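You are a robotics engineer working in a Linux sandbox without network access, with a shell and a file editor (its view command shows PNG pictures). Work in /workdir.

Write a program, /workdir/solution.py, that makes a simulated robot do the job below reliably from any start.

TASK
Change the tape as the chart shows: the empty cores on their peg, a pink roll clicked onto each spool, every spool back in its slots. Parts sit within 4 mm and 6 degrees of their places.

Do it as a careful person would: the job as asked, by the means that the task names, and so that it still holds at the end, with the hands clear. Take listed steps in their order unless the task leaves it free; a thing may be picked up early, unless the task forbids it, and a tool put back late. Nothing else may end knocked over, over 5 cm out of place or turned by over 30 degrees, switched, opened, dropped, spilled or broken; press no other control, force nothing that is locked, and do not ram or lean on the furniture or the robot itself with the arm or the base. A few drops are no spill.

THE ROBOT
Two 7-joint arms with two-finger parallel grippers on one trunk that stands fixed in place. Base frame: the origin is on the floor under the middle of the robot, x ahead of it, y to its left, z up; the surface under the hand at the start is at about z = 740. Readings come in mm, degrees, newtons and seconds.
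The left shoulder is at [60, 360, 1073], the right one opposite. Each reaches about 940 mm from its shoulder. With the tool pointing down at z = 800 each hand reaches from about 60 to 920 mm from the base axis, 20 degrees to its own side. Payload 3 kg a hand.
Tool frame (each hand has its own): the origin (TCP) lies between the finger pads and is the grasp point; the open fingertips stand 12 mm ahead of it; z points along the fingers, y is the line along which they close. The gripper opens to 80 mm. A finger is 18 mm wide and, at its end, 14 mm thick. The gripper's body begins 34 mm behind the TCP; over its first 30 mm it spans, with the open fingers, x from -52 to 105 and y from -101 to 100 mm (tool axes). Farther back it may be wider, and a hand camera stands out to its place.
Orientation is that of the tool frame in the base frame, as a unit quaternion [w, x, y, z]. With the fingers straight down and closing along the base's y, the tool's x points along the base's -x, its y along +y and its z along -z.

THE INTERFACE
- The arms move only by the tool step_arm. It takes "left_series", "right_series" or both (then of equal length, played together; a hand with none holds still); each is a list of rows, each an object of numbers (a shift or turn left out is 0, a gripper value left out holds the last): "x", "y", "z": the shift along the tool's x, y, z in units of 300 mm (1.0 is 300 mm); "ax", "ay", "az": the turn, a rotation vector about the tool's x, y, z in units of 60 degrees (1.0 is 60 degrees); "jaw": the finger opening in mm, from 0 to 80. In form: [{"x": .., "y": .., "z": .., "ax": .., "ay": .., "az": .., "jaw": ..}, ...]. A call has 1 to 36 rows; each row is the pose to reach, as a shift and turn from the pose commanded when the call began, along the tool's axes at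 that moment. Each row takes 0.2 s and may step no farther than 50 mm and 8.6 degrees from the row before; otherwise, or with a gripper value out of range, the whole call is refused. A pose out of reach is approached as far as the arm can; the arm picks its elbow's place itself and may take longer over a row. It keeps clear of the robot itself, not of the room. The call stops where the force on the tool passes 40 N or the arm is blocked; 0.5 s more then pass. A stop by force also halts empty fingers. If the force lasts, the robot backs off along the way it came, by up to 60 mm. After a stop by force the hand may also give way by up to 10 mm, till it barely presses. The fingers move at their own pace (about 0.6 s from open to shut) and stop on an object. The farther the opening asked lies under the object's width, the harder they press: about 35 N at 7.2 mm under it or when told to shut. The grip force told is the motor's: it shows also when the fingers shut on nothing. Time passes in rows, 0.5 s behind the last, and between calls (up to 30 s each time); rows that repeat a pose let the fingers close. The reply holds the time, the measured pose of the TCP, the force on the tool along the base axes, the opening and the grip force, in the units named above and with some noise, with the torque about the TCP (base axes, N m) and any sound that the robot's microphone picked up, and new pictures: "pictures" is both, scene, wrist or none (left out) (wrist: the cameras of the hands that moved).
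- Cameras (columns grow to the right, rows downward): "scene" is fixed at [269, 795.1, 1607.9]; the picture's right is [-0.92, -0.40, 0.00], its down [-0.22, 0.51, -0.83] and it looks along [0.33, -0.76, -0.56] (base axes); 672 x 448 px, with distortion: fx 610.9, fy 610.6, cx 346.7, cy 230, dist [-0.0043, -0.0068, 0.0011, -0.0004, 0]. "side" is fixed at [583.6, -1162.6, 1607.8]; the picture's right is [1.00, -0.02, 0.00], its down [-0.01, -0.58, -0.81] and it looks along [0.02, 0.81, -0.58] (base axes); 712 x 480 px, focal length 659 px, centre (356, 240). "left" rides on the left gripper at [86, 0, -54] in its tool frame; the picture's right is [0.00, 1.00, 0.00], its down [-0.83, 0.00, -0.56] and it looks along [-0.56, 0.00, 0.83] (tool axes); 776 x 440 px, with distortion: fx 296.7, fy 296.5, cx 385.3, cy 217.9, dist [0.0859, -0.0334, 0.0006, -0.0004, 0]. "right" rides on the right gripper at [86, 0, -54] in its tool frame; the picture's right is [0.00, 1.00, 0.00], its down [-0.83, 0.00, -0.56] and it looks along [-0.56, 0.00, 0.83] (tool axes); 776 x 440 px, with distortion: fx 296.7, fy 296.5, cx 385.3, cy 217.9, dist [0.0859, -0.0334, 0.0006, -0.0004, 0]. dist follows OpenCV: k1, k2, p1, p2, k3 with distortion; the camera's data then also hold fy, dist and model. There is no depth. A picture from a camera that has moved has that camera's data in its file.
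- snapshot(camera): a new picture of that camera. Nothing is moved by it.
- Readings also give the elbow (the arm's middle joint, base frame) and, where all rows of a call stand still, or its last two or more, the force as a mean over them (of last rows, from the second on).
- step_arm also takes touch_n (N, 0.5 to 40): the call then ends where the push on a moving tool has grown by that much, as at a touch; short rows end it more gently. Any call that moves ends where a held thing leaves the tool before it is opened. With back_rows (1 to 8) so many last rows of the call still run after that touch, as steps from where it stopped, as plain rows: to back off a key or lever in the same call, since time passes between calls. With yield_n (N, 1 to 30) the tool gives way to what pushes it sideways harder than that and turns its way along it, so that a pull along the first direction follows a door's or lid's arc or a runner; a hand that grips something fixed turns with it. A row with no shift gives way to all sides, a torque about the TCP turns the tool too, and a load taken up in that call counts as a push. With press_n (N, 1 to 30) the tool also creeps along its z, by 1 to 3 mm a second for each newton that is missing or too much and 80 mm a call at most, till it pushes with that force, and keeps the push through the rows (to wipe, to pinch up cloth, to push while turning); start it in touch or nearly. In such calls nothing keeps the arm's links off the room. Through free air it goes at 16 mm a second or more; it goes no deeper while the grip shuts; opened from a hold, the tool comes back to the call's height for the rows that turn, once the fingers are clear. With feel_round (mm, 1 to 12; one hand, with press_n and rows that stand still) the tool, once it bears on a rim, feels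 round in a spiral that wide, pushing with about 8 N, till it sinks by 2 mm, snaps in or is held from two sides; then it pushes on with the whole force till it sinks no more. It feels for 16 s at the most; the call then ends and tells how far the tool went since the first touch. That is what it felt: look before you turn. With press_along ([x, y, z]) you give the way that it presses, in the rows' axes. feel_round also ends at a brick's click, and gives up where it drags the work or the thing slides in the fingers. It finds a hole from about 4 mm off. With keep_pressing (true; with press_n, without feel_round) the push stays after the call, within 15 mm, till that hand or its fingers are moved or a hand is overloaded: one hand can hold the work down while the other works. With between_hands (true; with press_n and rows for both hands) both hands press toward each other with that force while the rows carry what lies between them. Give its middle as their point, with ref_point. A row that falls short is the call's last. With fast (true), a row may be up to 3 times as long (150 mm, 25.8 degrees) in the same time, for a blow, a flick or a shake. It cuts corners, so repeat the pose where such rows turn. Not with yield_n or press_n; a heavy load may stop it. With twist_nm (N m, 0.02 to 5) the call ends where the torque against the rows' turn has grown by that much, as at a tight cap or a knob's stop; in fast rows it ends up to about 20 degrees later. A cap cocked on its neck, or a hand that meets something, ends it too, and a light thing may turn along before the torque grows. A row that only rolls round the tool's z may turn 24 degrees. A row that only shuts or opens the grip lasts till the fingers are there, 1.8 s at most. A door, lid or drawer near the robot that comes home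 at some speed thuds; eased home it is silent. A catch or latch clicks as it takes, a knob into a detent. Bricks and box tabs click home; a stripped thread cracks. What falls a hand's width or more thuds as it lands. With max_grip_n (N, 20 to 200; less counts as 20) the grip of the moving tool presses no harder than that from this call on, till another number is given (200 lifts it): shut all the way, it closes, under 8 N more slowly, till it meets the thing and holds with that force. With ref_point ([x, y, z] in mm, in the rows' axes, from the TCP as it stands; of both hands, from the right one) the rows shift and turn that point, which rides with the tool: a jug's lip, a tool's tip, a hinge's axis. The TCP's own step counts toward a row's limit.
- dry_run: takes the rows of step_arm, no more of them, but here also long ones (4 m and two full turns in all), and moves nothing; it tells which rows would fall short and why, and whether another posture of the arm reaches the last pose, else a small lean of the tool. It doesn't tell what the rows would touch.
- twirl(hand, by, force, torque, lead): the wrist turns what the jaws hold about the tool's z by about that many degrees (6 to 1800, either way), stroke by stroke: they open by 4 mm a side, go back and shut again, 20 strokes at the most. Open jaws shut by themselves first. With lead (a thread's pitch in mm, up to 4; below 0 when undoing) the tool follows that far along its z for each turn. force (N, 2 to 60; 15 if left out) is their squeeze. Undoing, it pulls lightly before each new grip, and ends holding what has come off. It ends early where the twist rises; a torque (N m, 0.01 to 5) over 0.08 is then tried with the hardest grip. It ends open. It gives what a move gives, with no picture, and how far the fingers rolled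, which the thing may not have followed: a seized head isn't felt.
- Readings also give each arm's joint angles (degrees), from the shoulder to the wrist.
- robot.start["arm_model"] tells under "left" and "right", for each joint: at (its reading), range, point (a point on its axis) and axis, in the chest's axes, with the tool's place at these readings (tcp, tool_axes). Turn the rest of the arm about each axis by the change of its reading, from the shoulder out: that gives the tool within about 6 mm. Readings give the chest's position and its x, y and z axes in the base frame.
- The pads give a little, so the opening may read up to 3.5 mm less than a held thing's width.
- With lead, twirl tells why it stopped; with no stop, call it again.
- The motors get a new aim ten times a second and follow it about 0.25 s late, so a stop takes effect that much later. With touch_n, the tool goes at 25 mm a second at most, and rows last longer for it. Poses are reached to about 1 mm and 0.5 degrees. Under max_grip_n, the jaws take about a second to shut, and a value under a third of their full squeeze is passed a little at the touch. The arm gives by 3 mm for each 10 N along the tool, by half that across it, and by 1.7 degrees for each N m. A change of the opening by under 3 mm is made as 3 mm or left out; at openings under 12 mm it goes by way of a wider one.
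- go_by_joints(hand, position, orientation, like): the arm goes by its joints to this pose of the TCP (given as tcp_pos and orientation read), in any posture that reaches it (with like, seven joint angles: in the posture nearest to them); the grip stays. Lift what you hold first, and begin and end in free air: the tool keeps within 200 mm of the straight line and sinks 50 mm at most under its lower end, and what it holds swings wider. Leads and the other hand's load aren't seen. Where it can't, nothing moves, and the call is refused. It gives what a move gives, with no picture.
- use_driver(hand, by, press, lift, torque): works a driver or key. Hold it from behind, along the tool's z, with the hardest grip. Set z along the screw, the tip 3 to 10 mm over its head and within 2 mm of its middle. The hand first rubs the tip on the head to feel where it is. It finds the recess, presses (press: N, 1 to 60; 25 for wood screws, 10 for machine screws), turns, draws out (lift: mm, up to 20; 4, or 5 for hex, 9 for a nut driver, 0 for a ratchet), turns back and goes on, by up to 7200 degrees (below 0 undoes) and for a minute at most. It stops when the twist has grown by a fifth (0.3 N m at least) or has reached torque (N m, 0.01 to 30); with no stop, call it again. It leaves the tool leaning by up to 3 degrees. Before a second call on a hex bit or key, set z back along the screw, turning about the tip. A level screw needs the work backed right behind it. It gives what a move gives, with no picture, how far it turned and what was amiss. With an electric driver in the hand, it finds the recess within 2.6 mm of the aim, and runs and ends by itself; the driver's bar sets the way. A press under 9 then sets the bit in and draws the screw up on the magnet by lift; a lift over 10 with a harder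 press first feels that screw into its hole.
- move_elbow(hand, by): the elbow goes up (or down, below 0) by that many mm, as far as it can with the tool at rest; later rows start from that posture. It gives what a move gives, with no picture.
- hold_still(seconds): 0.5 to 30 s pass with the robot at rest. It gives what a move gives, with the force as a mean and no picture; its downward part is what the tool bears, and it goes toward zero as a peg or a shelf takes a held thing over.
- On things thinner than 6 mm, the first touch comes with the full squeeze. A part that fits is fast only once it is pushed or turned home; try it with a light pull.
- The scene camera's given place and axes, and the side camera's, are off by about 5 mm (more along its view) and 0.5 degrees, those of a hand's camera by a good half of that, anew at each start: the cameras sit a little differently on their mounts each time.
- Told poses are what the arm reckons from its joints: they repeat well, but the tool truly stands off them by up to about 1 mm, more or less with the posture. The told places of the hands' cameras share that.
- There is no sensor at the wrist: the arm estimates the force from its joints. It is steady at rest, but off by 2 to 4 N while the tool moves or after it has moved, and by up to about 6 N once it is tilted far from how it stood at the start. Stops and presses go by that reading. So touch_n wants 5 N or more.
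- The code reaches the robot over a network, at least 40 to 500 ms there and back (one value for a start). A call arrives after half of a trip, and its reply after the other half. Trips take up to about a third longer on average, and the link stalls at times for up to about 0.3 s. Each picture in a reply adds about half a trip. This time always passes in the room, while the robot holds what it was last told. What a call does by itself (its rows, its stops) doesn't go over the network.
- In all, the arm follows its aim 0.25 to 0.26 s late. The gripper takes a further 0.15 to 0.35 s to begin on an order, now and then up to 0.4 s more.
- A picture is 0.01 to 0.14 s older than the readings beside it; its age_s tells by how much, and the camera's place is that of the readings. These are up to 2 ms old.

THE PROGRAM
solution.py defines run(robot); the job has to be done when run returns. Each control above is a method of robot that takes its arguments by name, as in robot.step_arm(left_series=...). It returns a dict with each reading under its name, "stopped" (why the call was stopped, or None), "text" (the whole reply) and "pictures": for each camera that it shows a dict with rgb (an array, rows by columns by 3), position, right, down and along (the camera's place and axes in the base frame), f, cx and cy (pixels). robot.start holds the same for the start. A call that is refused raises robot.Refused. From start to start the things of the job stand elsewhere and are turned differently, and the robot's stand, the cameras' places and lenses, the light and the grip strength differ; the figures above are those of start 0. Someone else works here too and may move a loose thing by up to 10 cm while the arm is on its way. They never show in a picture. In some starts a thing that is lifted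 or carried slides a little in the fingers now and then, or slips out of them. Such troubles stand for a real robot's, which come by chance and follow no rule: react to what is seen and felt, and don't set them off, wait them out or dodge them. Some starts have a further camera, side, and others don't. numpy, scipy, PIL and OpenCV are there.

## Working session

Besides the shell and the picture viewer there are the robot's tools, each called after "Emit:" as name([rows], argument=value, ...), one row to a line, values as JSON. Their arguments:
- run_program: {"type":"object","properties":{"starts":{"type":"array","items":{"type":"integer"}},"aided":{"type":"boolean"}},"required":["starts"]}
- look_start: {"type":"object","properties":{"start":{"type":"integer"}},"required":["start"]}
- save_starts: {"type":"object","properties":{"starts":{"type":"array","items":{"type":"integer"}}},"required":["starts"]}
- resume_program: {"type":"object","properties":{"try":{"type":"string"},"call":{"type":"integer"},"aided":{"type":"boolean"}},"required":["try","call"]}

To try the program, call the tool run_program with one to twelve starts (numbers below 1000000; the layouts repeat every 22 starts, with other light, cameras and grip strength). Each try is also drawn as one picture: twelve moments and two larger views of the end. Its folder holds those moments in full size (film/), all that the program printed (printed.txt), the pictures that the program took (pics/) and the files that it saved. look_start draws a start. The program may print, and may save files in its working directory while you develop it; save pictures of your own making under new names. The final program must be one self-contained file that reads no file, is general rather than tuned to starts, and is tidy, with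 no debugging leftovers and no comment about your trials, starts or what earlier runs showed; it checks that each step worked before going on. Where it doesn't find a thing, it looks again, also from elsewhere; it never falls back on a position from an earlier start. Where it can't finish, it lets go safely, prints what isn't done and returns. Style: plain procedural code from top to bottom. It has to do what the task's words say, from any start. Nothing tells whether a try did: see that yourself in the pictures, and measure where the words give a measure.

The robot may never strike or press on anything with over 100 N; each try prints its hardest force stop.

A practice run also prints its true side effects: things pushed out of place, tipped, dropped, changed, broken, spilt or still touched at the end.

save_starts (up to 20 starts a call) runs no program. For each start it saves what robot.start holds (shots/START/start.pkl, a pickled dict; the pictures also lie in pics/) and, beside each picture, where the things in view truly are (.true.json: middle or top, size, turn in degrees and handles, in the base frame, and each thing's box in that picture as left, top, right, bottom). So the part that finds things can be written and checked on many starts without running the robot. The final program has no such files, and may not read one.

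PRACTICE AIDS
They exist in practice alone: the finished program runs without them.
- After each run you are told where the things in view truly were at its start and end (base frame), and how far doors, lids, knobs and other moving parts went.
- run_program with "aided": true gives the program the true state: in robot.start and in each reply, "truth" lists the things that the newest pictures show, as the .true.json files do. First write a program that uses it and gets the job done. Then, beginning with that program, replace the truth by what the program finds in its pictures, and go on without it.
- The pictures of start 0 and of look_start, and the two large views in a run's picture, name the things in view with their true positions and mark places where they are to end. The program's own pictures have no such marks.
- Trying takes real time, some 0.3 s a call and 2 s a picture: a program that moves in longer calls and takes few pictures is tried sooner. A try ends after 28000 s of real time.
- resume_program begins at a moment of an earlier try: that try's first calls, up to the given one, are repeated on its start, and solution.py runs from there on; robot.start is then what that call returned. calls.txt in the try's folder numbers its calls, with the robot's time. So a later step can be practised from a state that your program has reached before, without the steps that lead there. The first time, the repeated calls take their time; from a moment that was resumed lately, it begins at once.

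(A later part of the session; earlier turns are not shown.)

View /tmp/m.png

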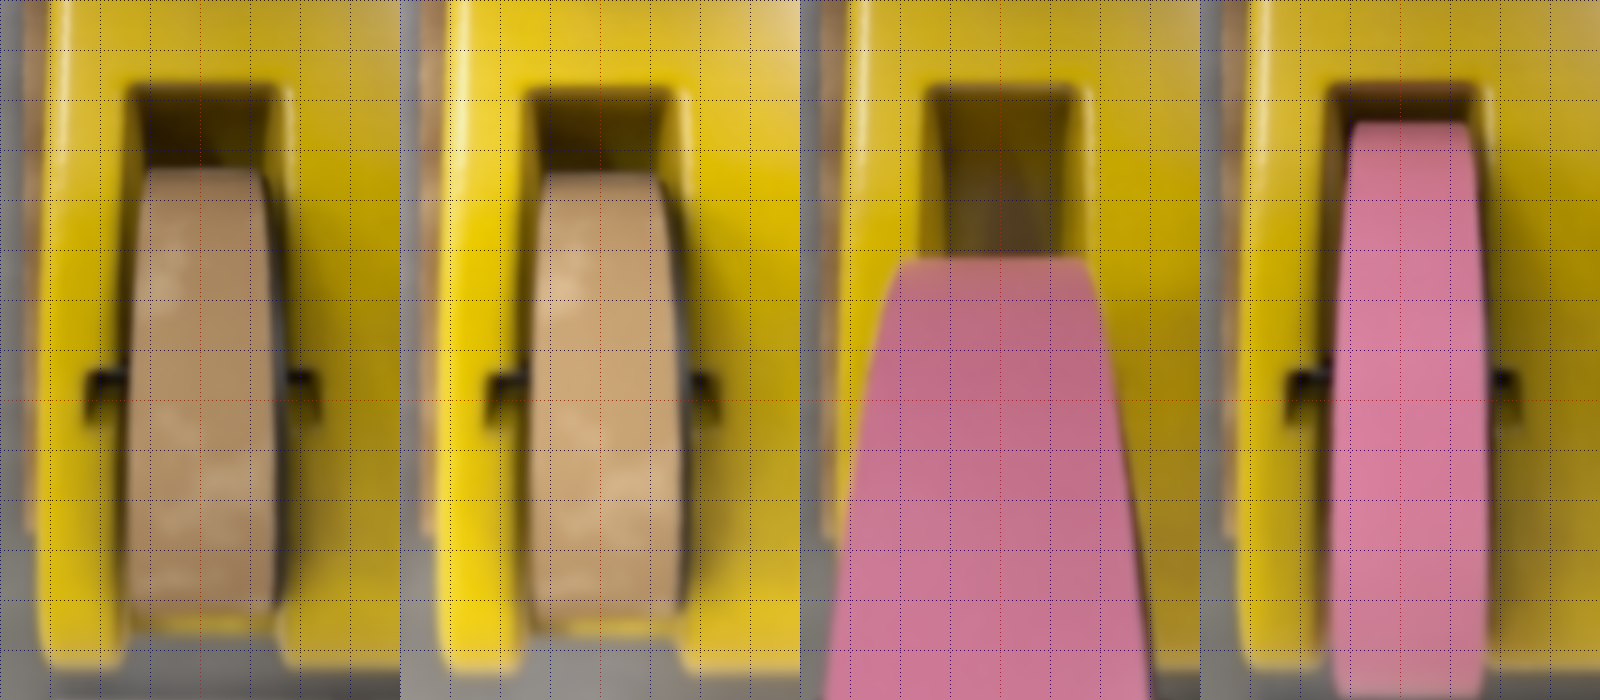

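```bash
cd /workdir/src; cat mk.sh; wc -l *.py; cat p0_head.py p1_move.py
```

```text
#!/bin/bash
cd /workdir/src
if [ "$1" = final ]; then cat p0_head.py p1_move.py p2_see.py p3_job.py > ../solution.py; else cat p0_head.py p1_move.py p2_see.py p3_job.py "$@" dbg.py > ../solution.py; fi
python3 -c "import ast;ast.parse(open('/workdir/solution.py').read())"
   57 dbg.py
   85 p0_head.py
   82 p1_move.py
  315 p2_see.py
  382 p3_job.py
  921 total
"""Change the tape in the three-bay dispenser, one spool after the other.

The right hand lifts a spool out and passes it to the left, which holds it by the hub and tips
the core onto the peg. The right hand slides a roll on, presses it till it clicks, takes the
spool back and lowers it into its slots. Lengths are in mm, angles in degrees.
"""
import cv2
import numpy as np
from scipy.optimize import least_squares
from scipy.spatial.transform import Rotation

X, Y, Z = np.eye(3)
HANDS = ('left', 'right')

# The parts. A spool, core or roll has its origin in the middle and its z along the axle.
TABLE = 740.0
BOARD = 14.0
AXLE_HEIGHT = 85.0
BAY_PITCH = 78.0
WELL_TOP = 12.0
WELL_HALF_WIDTH = 16.0
HALF_WIDTH = 12.0
CORE_RADIUS = 41.5
BORE_RADIUS = 38.0
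ROLL_RADIUS = 52.0
FLANGE_RADIUS = 40.0
RECESS_RADIUS = 33.0
HUB_RADIUS = 8.0
FLANGE_FACE = 14.5
PEG_OFFSET = np.array([-32.0, 195.5, 17.0])
PEG_RADIUS = 35.0
PEG_TOP_RADIUS = 27.0
PEG_CHAMFER = 13.5

# Edges of a finger pad in the tool frame, y counted from the pad's gripping face.
PAD_EDGES = np.array([[[8.31, 9.32, 9.0], [8.31, 9.44, -4.0]], [[7.0, 7.99, -5.82], [-7.5, 7.96, -5.82]],
                      [[8.31, 3.5, 9.72], [8.31, 8.0, 9.72]], [[-8.31, 7.0, -5.82], [-8.31, 2.0, -5.82]]])

state = {}


class Trouble(Exception):
    """A step did not work."""


class Slip(Trouble):
    """A held thing has left the fingers."""


# ---------------------------------------------------------------- geometry

def vec(*values):
    return np.array(values, float)


def unit(v):
    return v / np.linalg.norm(v)


def turn(axis, degrees):
    return Rotation.from_rotvec(unit(axis) * np.radians(degrees)).as_matrix()


def frame(z, y):
    """Axes with the given z, and y as near to the given one as it can be."""
    z = unit(z)
    y = unit(y - z * (y @ z))
    return np.column_stack([np.cross(y, z), y, z])


def angle_between(a, b):
    return np.degrees(np.arccos(np.clip(unit(a) @ unit(b), -1, 1)))


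def swing(a, b):
    """The shortest rotation that takes direction a to direction b."""
    axis = np.cross(a, b)
    return turn(axis, angle_between(a, b)) if np.linalg.norm(axis) > 1e-9 else np.eye(3)


DOWN = frame(-Z, Y)
LEFT_LEVEL = frame(-Y, X)
RIGHT_LEVEL = frame(Y, Z)
UPRIGHT = frame(Y, Z)


# ---------------------------------------------------------------- moving

def reading(hand, name):
    return state['reply'][hand + '_' + name]


def pose(hand):
    w, x, y, z = reading(hand, 'orientation')
    return vec(*reading(hand, 'tcp_pos')), Rotation.from_quat([x, y, z, w]).as_matrix()


def play(hand, rows, **options):
    state['reply'] = state['robot'].step_arm(**{hand + '_series': rows}, **options)
    return state['reply']


def move(hand, position=None, axes=None, jaw=None, step=35.0, turn_step=7.5, **options):
    """Go straight to a pose. Gives True if a touch that was asked for ended the move."""
    start, start_axes = state['aim'][hand]
    position = start if position is None else position
    axes = start_axes if axes is None else axes
    shift = (position - start) @ start_axes
    spin = np.degrees(Rotation.from_matrix(start_axes.T @ axes).as_rotvec())
    count = int(np.clip(np.ceil(max(np.linalg.norm(shift) / step, np.linalg.norm(spin) / turn_step)), 1, 36))
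    whole = np.concatenate([shift / 300, spin / 60])
    rows = [dict(zip(('x', 'y', 'z', 'ax', 'ay', 'az'), (whole * (k + 1) / count).tolist())) for k in range(count)]
    if jaw is not None:
        rows[0]['jaw'] = float(jaw)
    reply = play(hand, rows, **options)
    reached, reached_axes = pose(hand)
    short = 'out of reach' in reply['text']
    if reply['stopped'] or short:
        state['aim'][hand] = reached, reached_axes
    elif np.linalg.norm(reading(hand, 'wrist_force')) < 6:
        lag = Rotation.from_matrix(axes.T @ reached_axes).as_rotvec()
        state['aim'][hand] = position + 0.3 * (reached - position), axes @ Rotation.from_rotvec(0.3 * lag).as_matrix()
    else:
        state['aim'][hand] = position, axes
    if 'left the tool' in (reply['stopped'] or ''):
        raise Slip('a part slipped out of the %s hand' % hand)
    if reply['stopped'] and 'touch_n' not in options:
        raise Trouble('the %s hand was stopped: %s' % (hand, reply['stopped']))
    if short and np.linalg.norm(reached - position) > 8:
        raise Trouble('the %s hand cannot reach its place' % hand)
    return bool(reply['stopped'])


def shift_by(hand, offset, **options):
    return move(hand, state['aim'][hand][0] + offset, **options)


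def grip(hand, opening):
    """Set the fingers and give the opening that they came to."""
    play(hand, [{'jaw': float(opening)}])
    return reading(hand, 'gripper_width')


def look(hand):
    picture = play(hand, [{}], pictures='wrist')['pictures'][hand]
    position, axes = pose(hand)
    seat, seat_axes = state['mount'][hand]
    return make_view(picture, position + axes @ seat, axes @ seat_axes, state['tint'][hand])


def in_hand(hand, centre, axes):
    """The centre and the axle of a thing in the tool's frame."""
    position, tool = pose(hand)
    return (centre - position) @ tool, axes[:, 2] @ tool


def carry(hand, held, centre, tool, axle=None, **options):
    """Bring a held thing's centre to a place, with the tool as near these axes as the thing's axle allows."""
    if axle is not None:
        tool = swing(tool @ held[1], axle) @ tool
    return move(hand, centre - tool @ held[0], tool, **options)


def site(x, y, z):
    """A place given from the middle spool's seat, along the dispenser's axes."""
    return state['origin'] + state['bench'] @ vec(x, y, z)
```

```bash
cd /workdir/src; cat p2_see.py
```

```text
# ---------------------------------------------------------------- cameras

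def make_view(picture, position, axes, tint=1.0):
    rgb = (np.asarray(picture['rgb']) / tint).astype(np.float32)
    return {'rgb': cv2.GaussianBlur(rgb, (0, 0), 1.0),
            'tone': cv2.GaussianBlur(255 * np.sqrt((rgb + 6) / 261), (0, 0), 0.8),
            'position': position, 'axes': axes,
            'focal': vec(picture['f'], picture.get('fy', picture['f'])),
            'centre': vec(picture['cx'], picture['cy']),
            'dist': np.asarray(picture.get('dist', np.zeros(5)), float)}


def told_view(picture):
    axes = np.column_stack([picture['right'], picture['down'], picture['along']])
    return make_view(picture, vec(*picture['position']), axes)


def project(view, points):
    """Pixels of points; those behind the camera land far outside the picture."""
    local = (points - view['position']) @ view['axes']
    depth = np.maximum(local[..., 2], 1e-3)
    x, y = local[..., 0] / depth, local[..., 1] / depth
    k1, k2, p1, p2, k3 = view['dist']
    r2 = np.minimum(x * x + y * y, 2.6)
    x, y = np.clip(x, -9, 9), np.clip(y, -9, 9)
    gain = 1 + r2 * (k1 + r2 * (k2 + r2 * k3))
    bent = np.stack([x * gain + 2 * p1 * x * y + p2 * (r2 + 2 * x * x),
                     y * gain + 2 * p2 * x * y + p1 * (r2 + 2 * y * y)], -1)
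    return bent * view['focal'] + view['centre']


def sample(image, pixels):
    """Values of an image at a two-dimensional array of pixels."""
    pixels = pixels.astype(np.float32)
    return cv2.remap(image, pixels[..., 0], pixels[..., 1], cv2.INTER_LINEAR, borderMode=cv2.BORDER_REPLICATE)


def in_picture(view, pixels, margin=0):
    rows, columns = view['rgb'].shape[:2]
    return np.all((pixels >= margin) & (pixels <= vec(columns, rows) - 1 - margin), -1)


def colour_mask(view, colour):
    red, green, blue = cv2.split(view['rgb'] + 1)
    if colour == 'pink':
        mask = (red > 60) & (green < 0.84 * red) & (green > 0.33 * red) & (blue - green > 0.02 * red)
    elif colour == 'yellow':
        mask = (red > 60) & (green > 0.68 * red) & (green < 1.05 * red) & (blue < 0.38 * green)
    elif colour == 'brown':
        mask = (red > 30) & (green < 0.9 * red) & (green > 0.6 * red) & (blue < 0.7 * red) & (blue > 0.33 * red) & (blue < green)
    else:
        mask = np.maximum(np.maximum(red, green), blue) < 0.45 * np.median(green) + 12
    return mask.astype(np.float32)


def finger_tint(view, position, axes, opening):
    """The colour cast of a hand's camera, from how it shows the grey fingers."""
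    points = vec(*[(9, side * (opening / 2 + y), z) for side in (1, -1) for y in (13, 15, 17) for z in (-14, -17, -20)])
    colour = np.median(sample(view['rgb'], project(view, position + points @ axes.T)[None])[0], 0)
    return np.clip(colour / colour.mean(), 0.85, 1.15)


def colour_share(view, colour, points):
    """The share of the points in view that have this colour."""
    pixels = project(view, points)
    seen = in_picture(view, pixels)
    return float(sample(colour_mask(view, colour), pixels[None])[0][seen].mean()) if seen.any() else 0.0


def plan_view(view, colour, height, low, high, step):
    """Where a colour lies on a level plane: a map, and the place of each of its cells."""
    x, y = np.meshgrid(np.arange(low[0], high[0], step), np.arange(low[1], high[1], step), indexing='ij')
    places = np.stack([x, y, np.full_like(x, height)], -1)
    pixels = project(view, places)
    return sample(colour_mask(view, colour), pixels) * in_picture(view, pixels).astype(np.float32), places


# ---------------------------------------------------------------- outlines
# An outline is an array of points with their tangents. A shape is a function that gives the
# outline seen from an eye, both in the thing's own frame.

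def segment(start, end, count):
    points = np.linspace(start, end, count)
    return np.stack([points, np.tile(unit(end - start), (count, 1))], 1)


def arc(eye, radius, height, spread=180.0):
    """The part of a circle about z that lies within spread degrees of the eye's bearing."""
    count = int(max(6, radius * spread / 110))
    angles = np.arctan2(eye[1], eye[0]) + np.radians(spread) * (2 * (np.arange(count) + 0.5) / count - 1)
    cos, sin, zero = np.cos(angles), np.sin(angles), np.zeros(count)
    return np.stack([np.column_stack([radius * cos, radius * sin, zero + height]), np.column_stack([-sin, cos, zero])], 1)


def facing(eye, radius):
    """How many degrees of a cylinder's wall the eye sees to each side."""
    return np.degrees(np.arccos(min(1.0, radius / max(np.hypot(eye[0], eye[1]), 1e-6))))


def flanks(eye, low_radius, low, high_radius, high, count=8):
    """The two straight sides of a cylinder or a cone about z."""
    slope = (low_radius - high_radius) / (high - low)
    spread = facing(eye, high_radius - slope * (eye[2] - high))
    if not 1 < spread < 179:
        return np.zeros((0, 2, 3))
    ways = [turn(Z, side * spread) @ unit(eye * vec(1, 1, 0)) for side in (1, -1)]
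    return np.concatenate([segment(low_radius * way + low * Z, high_radius * way + high * Z, count) for way in ways])


def wheel_shape(eye, radius, inner):
    parts = [flanks(eye, radius, 2 - HALF_WIDTH, radius, HALF_WIDTH - 2)]
    for side in (1, -1):
        if side * eye[2] > HALF_WIDTH + 0.2 * np.linalg.norm(eye):
            parts += [arc(eye, r, side * HALF_WIDTH) for r in (radius,) + inner]
        else:
            parts.append(arc(eye, radius, side * HALF_WIDTH, facing(eye, radius)))
    return np.concatenate(parts)


def roll_shape(eye):
    return wheel_shape(eye, ROLL_RADIUS, (CORE_RADIUS,))


def roll_behind_spool_shape(eye):
    return np.concatenate([arc(eye, ROLL_RADIUS, HALF_WIDTH, 85), arc(eye, CORE_RADIUS, HALF_WIDTH, 70),
                           arc(eye, ROLL_RADIUS, -HALF_WIDTH, facing(eye, ROLL_RADIUS))])


def seated_shape(eye, radius=CORE_RADIUS):
    """What the dispenser leaves in sight of a core or a roll, which hangs a little below the axle."""
    outline = wheel_shape(eye + Y, radius, ())
    outline[:, 0] -= Y
    points = outline[:, 0]
    way_up = np.maximum(WELL_TOP - points[:, 1], 0) / np.maximum(eye[1] - points[:, 1], 1e-6)
    return outline[(way_up == 0) | (np.abs(points[:, 2] + way_up * (eye[2] - points[:, 2])) < WELL_HALF_WIDTH)]


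def three_cores_shape(eye):
    parts = []
    for bay in (-1, 0, 1):
        outline = seated_shape(eye - bay * BAY_PITCH * Z)
        outline[:, 0] += bay * BAY_PITCH * Z
        parts.append(outline)
    return np.concatenate(parts)


def flange_shape(eye):
    return np.concatenate([arc(eye, FLANGE_RADIUS, FLANGE_FACE, 100), arc(eye, RECESS_RADIUS, FLANGE_FACE, 125),
                           arc(eye, RECESS_RADIUS, FLANGE_FACE, 124), arc(eye, HUB_RADIUS, FLANGE_FACE + 0.3, 110)])


def peg_shape(eye):
    return np.concatenate([arc(eye, PEG_TOP_RADIUS, 0), arc(eye, PEG_TOP_RADIUS, 0, 179),
                           flanks(eye, PEG_RADIUS, -36, PEG_RADIUS, -PEG_CHAMFER - 1),
                           flanks(eye, PEG_RADIUS, -PEG_CHAMFER, PEG_TOP_RADIUS, 0, 5)])


def pads_outline(opening):
    parts = []
    for side in (1, -1):
        for (start, end), count in zip((PAD_EDGES + opening / 2 * Y) * vec(1, side, 1), (14, 12, 6, 6)):
            parts.append(segment(start, end, count))
    return np.concatenate(parts)


# ---------------------------------------------------------------- fitting a shape to a picture

def place_outline(view, shape, centre, axes):
    """The outline in view: its points in the thing's frame, their pixels and the normals there."""
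    outline = shape((view['position'] - centre) @ axes)
    points = centre + outline[:, 0] @ axes.T
    pixels = project(view, points)
    along = project(view, points + 0.2 * outline[:, 1] @ axes.T) - pixels
    along /= np.linalg.norm(along, axis=1, keepdims=True) + 1e-9
    seen = in_picture(view, pixels, 4)
    return outline[seen, 0], pixels[seen], np.column_stack([-along[:, 1], along[:, 0]])[seen]


def nearest_edges(view, pixels, normals, reach):
    """For each pixel, how far along its normal the strongest edge lies, and whether there is one."""
    steps = np.arange(-reach - 1, reach + 1.01, 0.5)
    across = pixels[:, None] + steps[:, None] * normals[:, None]
    sideways = normals[:, None, ::-1] * vec(1.5, -1.5)
    profile = sum(sample(view['tone'], across + k * sideways) for k in (-1, 0, 1)) / 3
    strength = np.linalg.norm(profile[:, 2:] - profile[:, :-2], axis=2)
    best = np.argmax(strength[:, 1:-1], 1) + 1
    before, peak, after = (strength[np.arange(len(best)), best + k] for k in (-1, 0, 1))
    offsets = steps[best + 1] + 0.25 * (before - after) / np.minimum(before - 2 * peak + after, -1e-6)
    return offsets, (peak >= before) & (peak >= after) & (peak > 3)


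def best_shift(view, shape, centre, axes, span):
    """The shift, within span along the thing's axes, that lays most of its outline on edges."""
    points, _, normals = place_outline(view, shape, centre, axes)
    if len(points) < 10:
        return np.zeros(3)
    pitch = 3 * np.linalg.norm(centre - view['position']) / view['focal'][0]
    ranges = [np.linspace(-s, s, 2 * int(min(np.ceil(s / pitch), 13)) + 1) for s in span]
    shifts = np.stack(np.meshgrid(*ranges), -1).reshape(-1, 3) @ axes.T
    every = max(1, len(points) // 70)
    pixels = project(view, centre + points[::every] @ axes.T + shifts[:, None])
    reach = 2.2 * normals[::every]
    contrast = np.linalg.norm(sample(view['tone'], pixels + reach) - sample(view['tone'], pixels - reach), axis=2)
    return shifts[np.argmax(np.minimum(contrast, 30).mean(1))]


def fit_shape(view, shape, centre, axes, span, lean):
    """Fit a shape that lies within about span (mm) and lean (degrees) of a guess, in its own axes.

    Gives its centre, its axes and the share of its outline that the picture bears out.
    """
    scale = np.concatenate([span, np.radians(lean)])

    def posed(x):
        return centre + axes @ (x * scale)[:3], axes @ Rotation.from_rotvec((x * scale)[3:]).as_matrix()

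    def gaps(x):
        origin, turned = posed(x)
        return (((project(view, origin + points @ turned.T) - pixels) * normals).sum(1) - offsets)[found]

    def misfit(x):
        soft = gaps(x) * 5 / reach
        return np.concatenate([np.sign(soft) * np.sqrt(np.log1p(soft ** 2)) * reach / 5, 0.7 * x])

    shift = best_shift(view, shape, centre, axes, span) @ axes
    x = np.concatenate([shift / np.maximum(span, 1e-6), np.zeros(3)])
    for reach in (5, 4, 3, 2, 2):
        points, pixels, normals = place_outline(view, shape, *posed(x))
        if len(points) < 20:
            return centre, axes, 0.0
        offsets, found = nearest_edges(view, pixels, normals, reach)
        x = least_squares(misfit, x, max_nfev=12).x
    return (*posed(x), float(np.sum(np.abs(gaps(x)) < 1.0) / len(points)))


def best_fit(view, shape, guesses, span, lean):
    """The best of the fits from several guesses, each a centre with axes."""
    return max((fit_shape(view, shape, centre, axes, span, lean) for centre, axes in guesses), key=lambda fit: fit[2])


def rib_bearing(view, centre, axes):
    """The angle about the spool's axle, from its x, of one of the six ribs in its recess."""
    bearings = np.arange(0, 60, 0.5)
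    angles = np.radians(bearings[:, None] + 60 * np.arange(6))[..., None]
    radii = np.linspace(25, 31, 9)
    flat = np.stack([radii * np.cos(angles), radii * np.sin(angles), 0 * angles * radii], -1).reshape(len(bearings), -1, 3)
    grey = view['tone'].mean(2)
    top, wall = (sample(grey, project(view, centre + (flat + height * Z) @ axes.T)) for height in (12.0, 8.5))
    score = np.clip(top - wall, -25, 25).mean(1)
    score = sum(np.roll(score, k) for k in range(-2, 3))
    return bearings[np.argmax(score)]


# ---------------------------------------------------------------- finding things

def wheel_top(centre, axes, radius):
    """Points on the upper, near part of the tread of a core or a roll that stands on edge."""
    angles, across = np.meshgrid(np.radians(np.linspace(30, 90, 9)), np.linspace(-7, 7, 3))
    local = np.column_stack([radius * np.cos(angles.ravel()), radius * np.sin(angles.ravel()), across.ravel()])
    return centre + local @ axes.T


def yellow_body_in(view):
    """The middle of the dispenser's body, or None."""
    yellow, places = plan_view(view, 'yellow', TABLE + AXLE_HEIGHT, (300, -600), (1100, 600), 4)
    body = cv2.blur(yellow, (55, 50))
    if body.max() < 0.35:
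        return None
    middle = places[np.unravel_index(np.argmax(body), body.shape)]
    for _ in range(3):
        middle = places[(np.abs(places - middle).max(2) < 135) & (yellow > 0.5)].mean(0)
    return middle


def dispenser_in(view, body):
    """The middle spool's centre and the dispenser's turn, or None."""
    yellow, places = plan_view(view, 'yellow', TABLE + AXLE_HEIGHT, body - 240, body + 240, 4)
    brown, _ = plan_view(view, 'brown', TABLE + AXLE_HEIGHT + 25, body - 240, body + 240, 4)
    near_body = np.all(np.abs(places - body)[..., :2] < (100, 40), axis=2)
    x, y = np.meshgrid(np.arange(-40, 41, 4), np.arange(-120, 121, 4), indexing='ij')
    guesses = []
    for yaw in range(-24, 25, 4):
        across = y * np.cos(np.radians(yaw)) - x * np.sin(np.radians(yaw))
        off_bay = np.abs((across + BAY_PITCH / 2) % BAY_PITCH - BAY_PITCH / 2)
        inside = (np.abs(x * np.cos(np.radians(yaw)) + y * np.sin(np.radians(yaw))) < 36) & (np.abs(across) < 95)
        score = (cv2.filter2D(brown, -1, (inside & (off_bay < 12)).astype(np.float32))
                 + cv2.filter2D(yellow - brown, -1, (inside & (off_bay > 24)).astype(np.float32))) * near_body
        guesses.append((score.max(), yaw, places[np.unravel_index(np.argmax(score), score.shape)]))
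    guesses = [(place, turn(Z, yaw) @ UPRIGHT) for _, yaw, place in sorted(guesses, key=lambda guess: -guess[0])[:3]]
    centre, axes, support = best_fit(view, three_cores_shape, guesses, vec(18, 10, 12), vec(0, 4, 0))
    shares = [colour_share(view, 'brown', wheel_top(centre + bay * BAY_PITCH * axes[:, 2], axes, CORE_RADIUS))
              for bay in (-1, 0, 1)]
    return (centre, axes @ UPRIGHT.T) if support > 0.55 and min(shares) > 0.5 else None


def ring_points(centre, axes, radius, height):
    return centre + arc(X, radius, height)[:, 0] @ axes.T


def rolls_in(view, table):
    """The centres of the rolls that lie flat on the table in this view."""
    pink, places = plan_view(view, 'pink', table + 2 * HALF_WIDTH, (300, -750), (1100, 450), 2)
    radii = np.hypot(*np.meshgrid(np.arange(-60, 61, 2), np.arange(-60, 61, 2)))
    tape, hole = (radii > 42) & (radii < 52), radii < 40
    score = cv2.filter2D(pink, -1, (tape / tape.sum() - hole / hole.sum()).astype(np.float32))
    rolls = []
    while score.max() > 0.5:
        place = places[np.unravel_index(np.argmax(score), score.shape)]
        score[np.linalg.norm(places - place, axis=2) < 70] = 0
        centre, axes, support = fit_shape(view, roll_shape, place - HALF_WIDTH * Z, np.eye(3), vec(8, 8, 2), vec(1, 1, 0))
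        if support > 0.45 and colour_share(view, 'pink', ring_points(centre, axes, 47, HALF_WIDTH)) > 0.6:
            rolls.append(centre)
    return rolls
```

```bash
cd /workdir/src; cat p3_job.py; cat dbg.py
```

```text
# ---------------------------------------------------------------- getting ready

MEETING = (-58, -20, 175)
LEFT_REST = (-58, 250, 175)
CORE_GRIP_HEIGHT = 35.0
ROLL_GRIP_HEIGHT = 40.0
WALL_RADIUS = 45.0
WALL_GRIP_HEIGHT = 7.0
HUB_OPENING = 22.0
# The core's way onto the peg: the tilt, and the spool's centre beside and above the peg's top.
TIPPING = ((25, 31, 31), (30, 27, 31.5), (40, 19, 32.5), (50, 12, 31.5), (60, 4, 30.5), (70, 0, 27), (80, 0, 25.5), (90, 0, 24.5))


def calibrate(hand):
    """Learn how the hand's camera sits on its mount from where it sees the finger pads."""
    for _ in range(3):
        view = look(hand)
        outline = pads_outline(reading(hand, 'gripper_width'))
        centre, axes, support = fit_shape(view, lambda eye: outline, *pose(hand), vec(10, 9, 10), vec(0.15, 0.15, 0.15))
        if support > 0.7:
            state['mount'][hand] = (view['position'] - centre) @ axes, axes.T @ view['axes']
            state['tint'][hand] = finger_tint(view, centre, axes, reading(hand, 'gripper_width'))
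            return
        shift_by(hand, vec(-30, 0, 15))
    raise Trouble('the %s camera does not see its finger pads' % hand)


def get_ready(robot):
    state.update(robot=robot, reply=robot.start, aim={}, mount={}, tint=dict.fromkeys(HANDS, 1.0),
                 origin=vec(700, 0, TABLE + AXLE_HEIGHT), bench=np.eye(3))
    for hand in HANDS:
        position, axes = state['aim'][hand] = pose(hand)
        camera = told_view(robot.start['pictures'][hand])
        state['mount'][hand] = (camera['position'] - position) @ axes, axes.T @ camera['axes']
    for hand in HANDS:
        calibrate(hand)
    move('left', site(-100, 280, 205), turn(Z, -45) @ DOWN)
    move('left', site(*LEFT_REST), LEFT_LEVEL, jaw=HUB_OPENING)


def find_dispenser():
    for x, y, z in ((-60, -40, 175), (-110, -40, 230), (-110, -250, 230), (0, -100, 175)):
        move('right', vec(700 + x, y, TABLE + AXLE_HEIGHT + z), DOWN, jaw=80)
        body = yellow_body_in(look('right'))
        if body is None:
            continue
        move('right', body + vec(0, 0, z - 20))
        view = look('right')
        body = yellow_body_in(view)
        found = None if body is None else dispenser_in(view, body)
        if found is not None:
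            state['origin'], state['bench'] = found
            return
    raise Trouble('the dispenser with its three cores was not found')


# ---------------------------------------------------------------- step 1: lift core and spool out

def lift_out(bay):
    """Take a spool with its core from its bay. Gives the place of its axle in the slots."""
    bench = state['bench']
    seat = site(0, bay * BAY_PITCH, 0)
    move('right', seat + 120 * Z, bench @ DOWN, jaw=50)
    view = look('right')
    seat, _, support = fit_shape(view, seated_shape, seat, bench @ UPRIGHT, vec(3, 0.1, 5), vec(0, 0, 0))
    if support < 0.45 or colour_share(view, 'brown', wheel_top(seat, bench @ UPRIGHT, CORE_RADIUS)) < 0.6:
        raise Trouble('no core is seen in the bay')
    place = seat + bench @ vec(0, 1.3, CORE_GRIP_HEIGHT)
    move('right', place + 30 * Z)
    if move('right', place, step=10, touch_n=10):
        raise Trouble('the fingers met something beside the core')
    if not 23 < grip('right', 0) < 29:
        raise Trouble('the fingers did not close on the spool')
    shift_by('right', 70 * Z, step=12)
    return seat


def pass_to_left():
    """The left hand takes the spool by its hub, with its fingers between the ribs. Gives how it holds it."""
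    bench = state['bench']
    centre, axes = site(*MEETING), bench @ UPRIGHT
    move('right', centre + bench @ vec(0, 1.3, CORE_GRIP_HEIGHT), bench @ DOWN)
    tool = bench @ LEFT_LEVEL
    for _ in range(4):
        for distance, span in ((85, 14), (48, 5)):
            move('left', centre + distance * axes[:, 2], tool, jaw=HUB_OPENING)
            view = look('left')
            centre, axes, support = fit_shape(view, flange_shape, centre, axes, vec(span, span, 6), vec(3, 3, 0))
            if support < 0.45:
                raise Trouble('the spool is not seen in the right hand')
            gap = (rib_bearing(view, centre, axes) + 60) % 60 - 30
            tool = frame(-axes[:, 2], -axes @ turn(Z, gap) @ X)
        move('left', centre + 34 * axes[:, 2], tool)
        move('left', centre + (FLANGE_FACE + 0.5) * axes[:, 2], step=5)
        held = spool_in_left()
        if held[0][2] < FLANGE_FACE + 3.5:
            break
        shift_by('left', 30 * axes[:, 2], step=10)
    else:
        raise Trouble('the left fingers do not get to the hub')
    if not 13 < grip('left', 0) < 17:
        raise Trouble('the left fingers did not close on the hub')
    grip('right', 50)
    shift_by('right', 65 * Z, step=20)
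    move('right', site(-110, -290, 175), bench @ DOWN)


def spool_in_left(view=None):
    view = view or look('left')
    position, tool = pose('left')
    centre, axes, support = fit_shape(view, flange_shape, position + 17 * tool[:, 2], tool @ turn(X, 180),
                                      vec(5, 2, 8), vec(6, 2, 0))
    if support < 0.4:
        raise Trouble('the spool is not seen in the left hand')
    return in_hand('left', centre, axes)


# ---------------------------------------------------------------- step 2: the core goes on the peg

def tilt_over(peg, held, tilt, beside, above, along=0.0, **options):
    tool = state['bench'] @ turn(X, tilt) @ LEFT_LEVEL
    carry('left', held, peg + state['bench'] @ vec(along, beside, above), tool, -tool[:, 2], **options)


def drum_is_bare(view, held):
    position, tool = pose('left')
    centre, axes = position + tool @ held[0], frame(tool @ held[1], tool[:, 1])
    eye = (view['position'] - centre) @ axes
    drum = np.concatenate([arc(eye, 37, height, 30)[:, 0] for height in (-6, -3, 0)])
    return colour_share(view, 'brown', centre + drum @ axes.T) < 0.6


def stack_is_whole(view, peg, count):
    """Whether the peg bears so many cores, with none caught on its tip."""
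    eye = view['position'] - peg
    base = BOARD - AXLE_HEIGHT - PEG_OFFSET[2]
    levels = [arc(eye, PEG_RADIUS, base + 2 * HALF_WIDTH * level + 9, 40)[:, 0] for level in range(count)]
    round_tip = np.concatenate([arc(eye, 33, height)[:, 0] for height in (0, 4)])
    return (min(colour_share(view, 'brown', peg + level) for level in levels) > 0.6
            and colour_share(view, 'brown', peg + round_tip) < 0.2)


def settle_core(peg, held, count):
    """See that the core has gone down the peg. One that hangs askew is nudged level with the spool."""
    for depth in (22, 18, 26, None):
        tilt_over(peg, held, 55, 30, 70)
        view = look('left')
        if not drum_is_bare(view, held):
            raise Trouble('the core does not come off its spool')
        if stack_is_whole(view, peg, count):
            return
        if depth is None:
            raise Trouble('the core does not lie on the peg')
        tilt_over(peg, held, 90, 100, 45)
        tilt_over(peg, held, 90, 100, -depth, step=12)
        tilt_over(peg, held, 90, 77, -depth, step=3, touch_n=8)
        tilt_over(peg, held, 90, 100, -depth, step=12)
        tilt_over(peg, held, 90, 100, 45)


def core_to_peg(count):
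    peg = site(*PEG_OFFSET)
    held = spool_in_left()
    tilt_over(peg, held, 0, 45, 110)
    for beside, above in ((45, 62), (60, 55), (45, 50)):
        tilt_over(peg, held, 20, beside, above)
        view = look('left')
        top, _, support = fit_shape(view, peg_shape, peg, state['bench'], vec(8, 8, 3), vec(0, 0, 0))
        if support > 0.5:
            break
    else:
        raise Trouble('the peg was not found')
    held = spool_in_left(view)
    for tilt, beside, above in TIPPING:
        tilt_over(top, held, tilt, beside, above, step=8, turn_step=4)
    for radius, above in ((1.5, 24), (2.5, 28), (3.0, 33)):
        if drum_is_bare(look('left'), held):
            break
        for angle in np.radians((0, 90, 180, 270, 360)):
            tilt_over(top, held, 90, radius * np.sin(angle), above, along=radius * np.cos(angle))
        tilt_over(top, held, 90, 0, above)
    tilt_over(top, held, 90, 0, 60, step=10)
    settle_core(top, held, count)
    tilt_over(top, held, 25, 0, 130)
    carry('left', held, site(*MEETING), state['bench'] @ LEFT_LEVEL, state['bench'] @ Y)


# ---------------------------------------------------------------- step 3: a roll is clicked onto the spool

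def table_height():
    return state['origin'][2] - AXLE_HEIGHT


def wall_grips(rolls):
    """The ways to take these rolls by the wall with the hand clear of the rest, the best first."""
    ways = []
    for roll in rolls:
        for yaw in range(20, 131, 10):
            tool = state['bench'] @ turn(Z, yaw) @ DOWN
            outer_finger = roll + 68 * tool[:, 1]
            room = min([np.linalg.norm(outer_finger - other) - 64 for other in rolls if other is not roll] + [12])
            corners = [roll + tool @ vec(x, WALL_RADIUS + y, 0) for x in (-40, 40) for y in (-100, 100)]
            beside = min(-112 - ((corner - state['origin']) @ state['bench'])[1] for corner in corners)
            ways.append((abs(yaw - 90) + 20 * (12 - room) + 10 * max(0, 15 - beside), roll, tool))
    return [way[1:] for way in sorted(ways, key=lambda way: way[0])]


def find_rolls():
    for place in ((-140, -290, 175), (-20, -290, 150), (-200, -180, 175), (-140, -400, 175)):
        move('right', site(*place), state['bench'] @ DOWN, jaw=36)
        rolls = rolls_in(look('right'), table_height())
        if rolls:
            return rolls
    raise Trouble('no pink roll is found on the table')


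def pick_roll():
    for _ in range(5):
        roll, tool = wall_grips(find_rolls())[0]
        for height in (120, 45):
            move('right', roll + WALL_RADIUS * tool[:, 1] + height * Z, tool)
            seen = [r for r in rolls_in(look('right'), table_height()) if np.linalg.norm(r - roll) < 15]
            if not seen:
                break
            roll = seen[0] * vec(1, 1, 0) + (table_height() + HALF_WIDTH) * Z
        else:
            place = roll + WALL_RADIUS * tool[:, 1]
            move('right', place + 30 * Z)
            if not move('right', place + WALL_GRIP_HEIGHT * Z, step=5, touch_n=8) and 12 < grip('right', 0) < 17:
                shift_by('right', 120 * Z, step=20)
                return
            grip('right', 36)
        move('right', state['aim']['right'][0] * vec(1, 1, 0) + (table_height() + 140) * Z)
    raise Trouble('no roll could be picked up')


def roll_in_right():
    view = look('right')
    position, tool = pose('right')
    centre, axes, support = fit_shape(view, roll_shape, position + tool @ vec(0, -WALL_RADIUS, WALL_GRIP_HEIGHT), tool,
                                      vec(12, 5, 10), vec(6, 8, 0))
    if support < 0.45:
        raise Trouble('the roll is not seen in the right hand')
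    return in_hand('right', centre, axes)


def slide_roll_on():
    bench = state['bench']
    tool, axle = bench @ RIGHT_LEVEL, bench @ Y
    spool = site(*MEETING)
    move('right', spool + bench @ vec(0, -190, 45), bench @ turn(X, 45) @ turn(Z, 45) @ DOWN)
    move('right', spool + bench @ vec(0, -90, 45), tool)
    for _ in range(4):
        carry('left', spool_in_left(), spool, bench @ LEFT_LEVEL, axle)
        held = roll_in_right()
        bias = np.zeros(3)
        for distance in (55, 33):
            carry('right', held, spool - distance * axle + bias, tool, axle, step=15)
            view = look('left')
            hub = pose('left')[0] + pose('left')[1] @ spool_in_left(view)[0]
            told = pose('right')[0] + pose('right')[1] @ held[0]
            centre, _, support = fit_shape(view, roll_behind_spool_shape, told - bias, bench @ UPRIGHT, vec(6, 6, 6), vec(0.5, 0.5, 0))
            if support > 0.5:
                bias = told - centre + hub - spool
        carry('right', held, spool - 28 * axle + bias, tool, axle)
        depth = max(8, 22.5 - held[0][2])
        carry('right', held, spool - depth * axle + bias, tool, axle, step=3)
        view = look('left')
        hub = pose('left')[0] + pose('left')[1] @ spool_in_left(view)[0]
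        centre, _, support = fit_shape(view, roll_behind_spool_shape, hub - 17 * axle, bench @ UPRIGHT, vec(4, 4, 9), vec(2, 2, 0))
        if (hub - centre) @ axle < min(depth + 4, 20):
            break
        shift_by('right', -35 * axle, step=10)
    else:
        raise Trouble('the roll does not go onto the spool')
    grip('right', 24)
    shift_by('right', -32 * axle, step=10)


def press_home():
    bench = state['bench']
    axle, spool = bench @ Y, site(*MEETING)
    move('right', spool - 65 * axle, bench @ RIGHT_LEVEL, jaw=79)
    guesses = [(spool - 11 * axle, bench @ turn(X, lean) @ UPRIGHT) for lean in (0, 5, 9)]
    centre, _, support = best_fit(look('right'), roll_shape, guesses, vec(5, 5, 6), vec(3, 2, 0))
    if support < 0.5:
        raise Trouble('the roll is not seen on the spool')
    line = centre + ((spool - centre) @ axle) * axle
    move('right', line - 48 * axle, step=10)
    move('right', line - 8 * axle, step=3)
    clicked = 'snap' in state['reply']['text']
    for depth in np.arange(-5, 25, 3):
        if clicked or -np.dot(reading('right', 'wrist_force'), axle) > 35:
            break
        move('right', line + depth * axle, step=2)
        clicked = 'snap' in state['reply']['text']
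    move('right', line - 70 * axle, step=8)
    if not clicked:
        raise Trouble('the roll did not click')


# ---------------------------------------------------------------- step 4: the axle goes down into both slots

def pass_to_right():
    bench = state['bench']
    centre = site(*MEETING)
    move('right', centre + bench @ vec(0, -90, 110), bench @ turn(X, 45) @ DOWN, jaw=50)
    move('right', centre + 110 * Z, bench @ DOWN)
    centre, axes, support = fit_shape(look('right'), roll_shape, centre, bench @ UPRIGHT, vec(6, 6, 8), vec(3, 2, 0))
    if support < 0.5:
        raise Trouble('the roll is not seen in the left hand')
    move('right', centre + bench @ vec(0, 1.3, ROLL_GRIP_HEIGHT), step=12)
    if not 23 < grip('right', 0) < 29:
        raise Trouble('the right fingers did not close on the roll')
    grip('left', HUB_OPENING)
    shift_by('left', 35 * bench @ Y, step=10)
    move('left', site(*LEFT_REST), bench @ LEFT_LEVEL)


def loaded_spool_in_right():
    view = look('right')
    position, tool = pose('right')
    centre, axes, support = fit_shape(view, roll_shape, position + tool @ vec(0, -1.3, ROLL_GRIP_HEIGHT),
                                      frame(tool[:, 1], -tool[:, 2]), vec(12, 10, 3), vec(2, 2, 0))
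    if support < 0.5:
        raise Trouble('the roll is not seen in the right hand')
    return in_hand('right', centre + 0.7 * (axes[:, 2] + Z), axes)


def put_back(seat):
    bench = state['bench']
    tool = bench @ DOWN
    move('right', seat + (ROLL_GRIP_HEIGHT + 85) * Z, tool)
    for along, across in ((0, 0), (1.5, 0), (-1.5, 0), (0, 2), (0, -2), (3, 0), (-3, 0)):
        held = loaded_spool_in_right()
        aim = seat + bench @ vec(along, across, 0)
        carry('right', held, aim + 65 * Z, tool)
        carry('right', held, aim + 24 * Z, tool, step=8, touch_n=8) or carry('right', held, aim - 6 * Z, tool, step=3, touch_n=6)
        if (pose('right')[0] + tool @ held[0] - seat)[2] < 3:
            break
        carry('right', held, aim + 65 * Z, tool, step=10)
    else:
        raise Trouble('the axle does not go into its slots')
    grip('right', 48)
    shift_by('right', 85 * Z, step=15)
    centre, _, support = fit_shape(look('right'), lambda eye: seated_shape(eye, ROLL_RADIUS), seat, bench @ UPRIGHT,
                                   vec(10, 10, 5), vec(3, 3, 0))
    if support < 0.5 or np.abs((centre - seat) @ bench).max() > 4:
        raise Trouble('the spool does not lie in its slots')


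def roll_onto_spool():
    pick_roll()
    slide_roll_on()


def again(step, *arguments):
    for _ in range(4):
        try:
            return step(*arguments)
        except Slip:
            shift_by('right', 30 * Z)
    raise Trouble('a part keeps slipping out of the fingers')


def run(robot):
    try:
        get_ready(robot)
        find_dispenser()
        for count, bay in enumerate((-1, 0, 1), 1):
            seat = again(lift_out, bay)
            pass_to_left()
            core_to_peg(count)
            again(roll_onto_spool)
            press_home()
            pass_to_right()
            put_back(seat)
        move('right', site(-140, -290, 230))
    except Trouble as trouble:
        print('Not done:', trouble)
        raise


# ======== development wrapper
import pickle, sys, time, traceback
np.set_printoptions(precision=1, suppress=True, linewidth=200)
_LOG = open('log.txt', 'w'); _print = print
def print(*a, **k):
    _print(*a, file=_LOG, flush=True)
    if a and str(a[0]).startswith(('Not done', '!')): _print(*a)
_D = {'n': 0, 'calls': 0, 'seen': {}}
def _who():
    f = sys._getframe(2); names = []
    while f and f.f_code.co_name not in ('run', '_run'):
        if not f.f_code.co_name.startswith(('_', '<')): names.append(f.f_code.co_name)
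        f = f.f_back
    return '/'.join(names[::-1][-3:])
_play = play
def play(hand, rows, **o):
    r = _play(hand, rows, **o); _D['calls'] += 1
    ex = [l[:170] for l in r['text'].split('\n') if l and not l.startswith(('t:', 'left_', 'right_', 'chest', 'left joints', 'right joints'))]
    if 'pictures' in o:
        _D['n'] += 1
        pickle.dump(dict(pic=r['pictures'][hand], S={k: v for k, v in r.items() if k != 'pictures'}, mount=state['mount'][hand], state={k: v for k, v in state.items() if k not in ('robot', 'reply')}, who=_who()), open('v%03d_%s.pkl' % (_D['n'], hand[0]), 'wb'))
        T = [t for t in r.get('truth', []) if any(k in t['name'] for k in ('spool', 'core', 'roll', 'dispenser'))]
        L = ['%s %s t%d' % (t['name'].split()[-1], [int(v) for v in t['centre']], t['tilt']) for t in T]
        _D['T'] = T
        print('#%d %.0f look v%03d_%s' % (_D['calls'], r['t'], _D['n'], hand[0]), _who(), ' | '.join(l for l in L if l not in _D['seen']), ex or ''); _D['seen'].update(dict.fromkeys(L))
    else:
        print('#%d %.0f' % (_D['calls'], r['t']), hand[0], _who(), pose(hand)[0], 'F', reading(hand, 'wrist_force'), 'w', reading(hand, 'gripper_width'), 'q', [round(v) for v in reading(hand, 'joint angles')], ex or '')
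    return r
_fit = fit_shape
def fit_shape(view, shape, c, a, span, lean):
    r = _fit(view, shape, c, a, span, lean)
    _D.setdefault('fits', []).append(dict(n=_D['n'], shape=shape.__name__, who=_who(), c=c, a=a, span=span, lean=lean, r=r))
    T = [(np.linalg.norm(vec(*t['centre']) - r[0]), t) for t in _D.get('T', []) if ('roll' in t['name']) == ('roll' in shape.__name__ or 'lambda' in shape.__name__) and 'core' not in t['name']]
    e = r[0] - vec(*min(T, key=lambda t: t[0])[1]['centre']) if T else vec(99, 99, 99)
    print('      fit', shape.__name__, r[0], 'moved', r[0] - c, 'lean', np.degrees(r[1][:, 2] @ a)[:2], 'sup %.2f' % r[2], ('err %s' % e) if np.abs(e).max() < 30 else '')
    return r
def _trace(name):
    f = globals()[name]
    def _g(*a, **k):
        r = f(*a, **k); print('     ', name, '->', r); return r
    globals()[name] = _g
for _n in TRACE if 'TRACE' in globals() else ('rib_bearing', 'drum_is_bare', 'stack_is_whole', 'yellow_body_in'): _trace(_n)
_run = run
def run(robot):
    try:
        _run(robot)
    except Trouble:
        print(traceback.format_exc())
        for h in HANDS: look(h)
        for c in ('scene', 'side'):
            try:
                r = robot.snapshot(camera=c); print(c, [(t['name'], t['centre'], t['tilt']) for t in r.get('truth', []) if any(k in t['name'] for k in ('spool', 'core', 'roll'))])
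            except Exception as e: print(e)
    pickle.dump(_D['fits'], open('fits.pkl', 'wb'))
    print('END')
```

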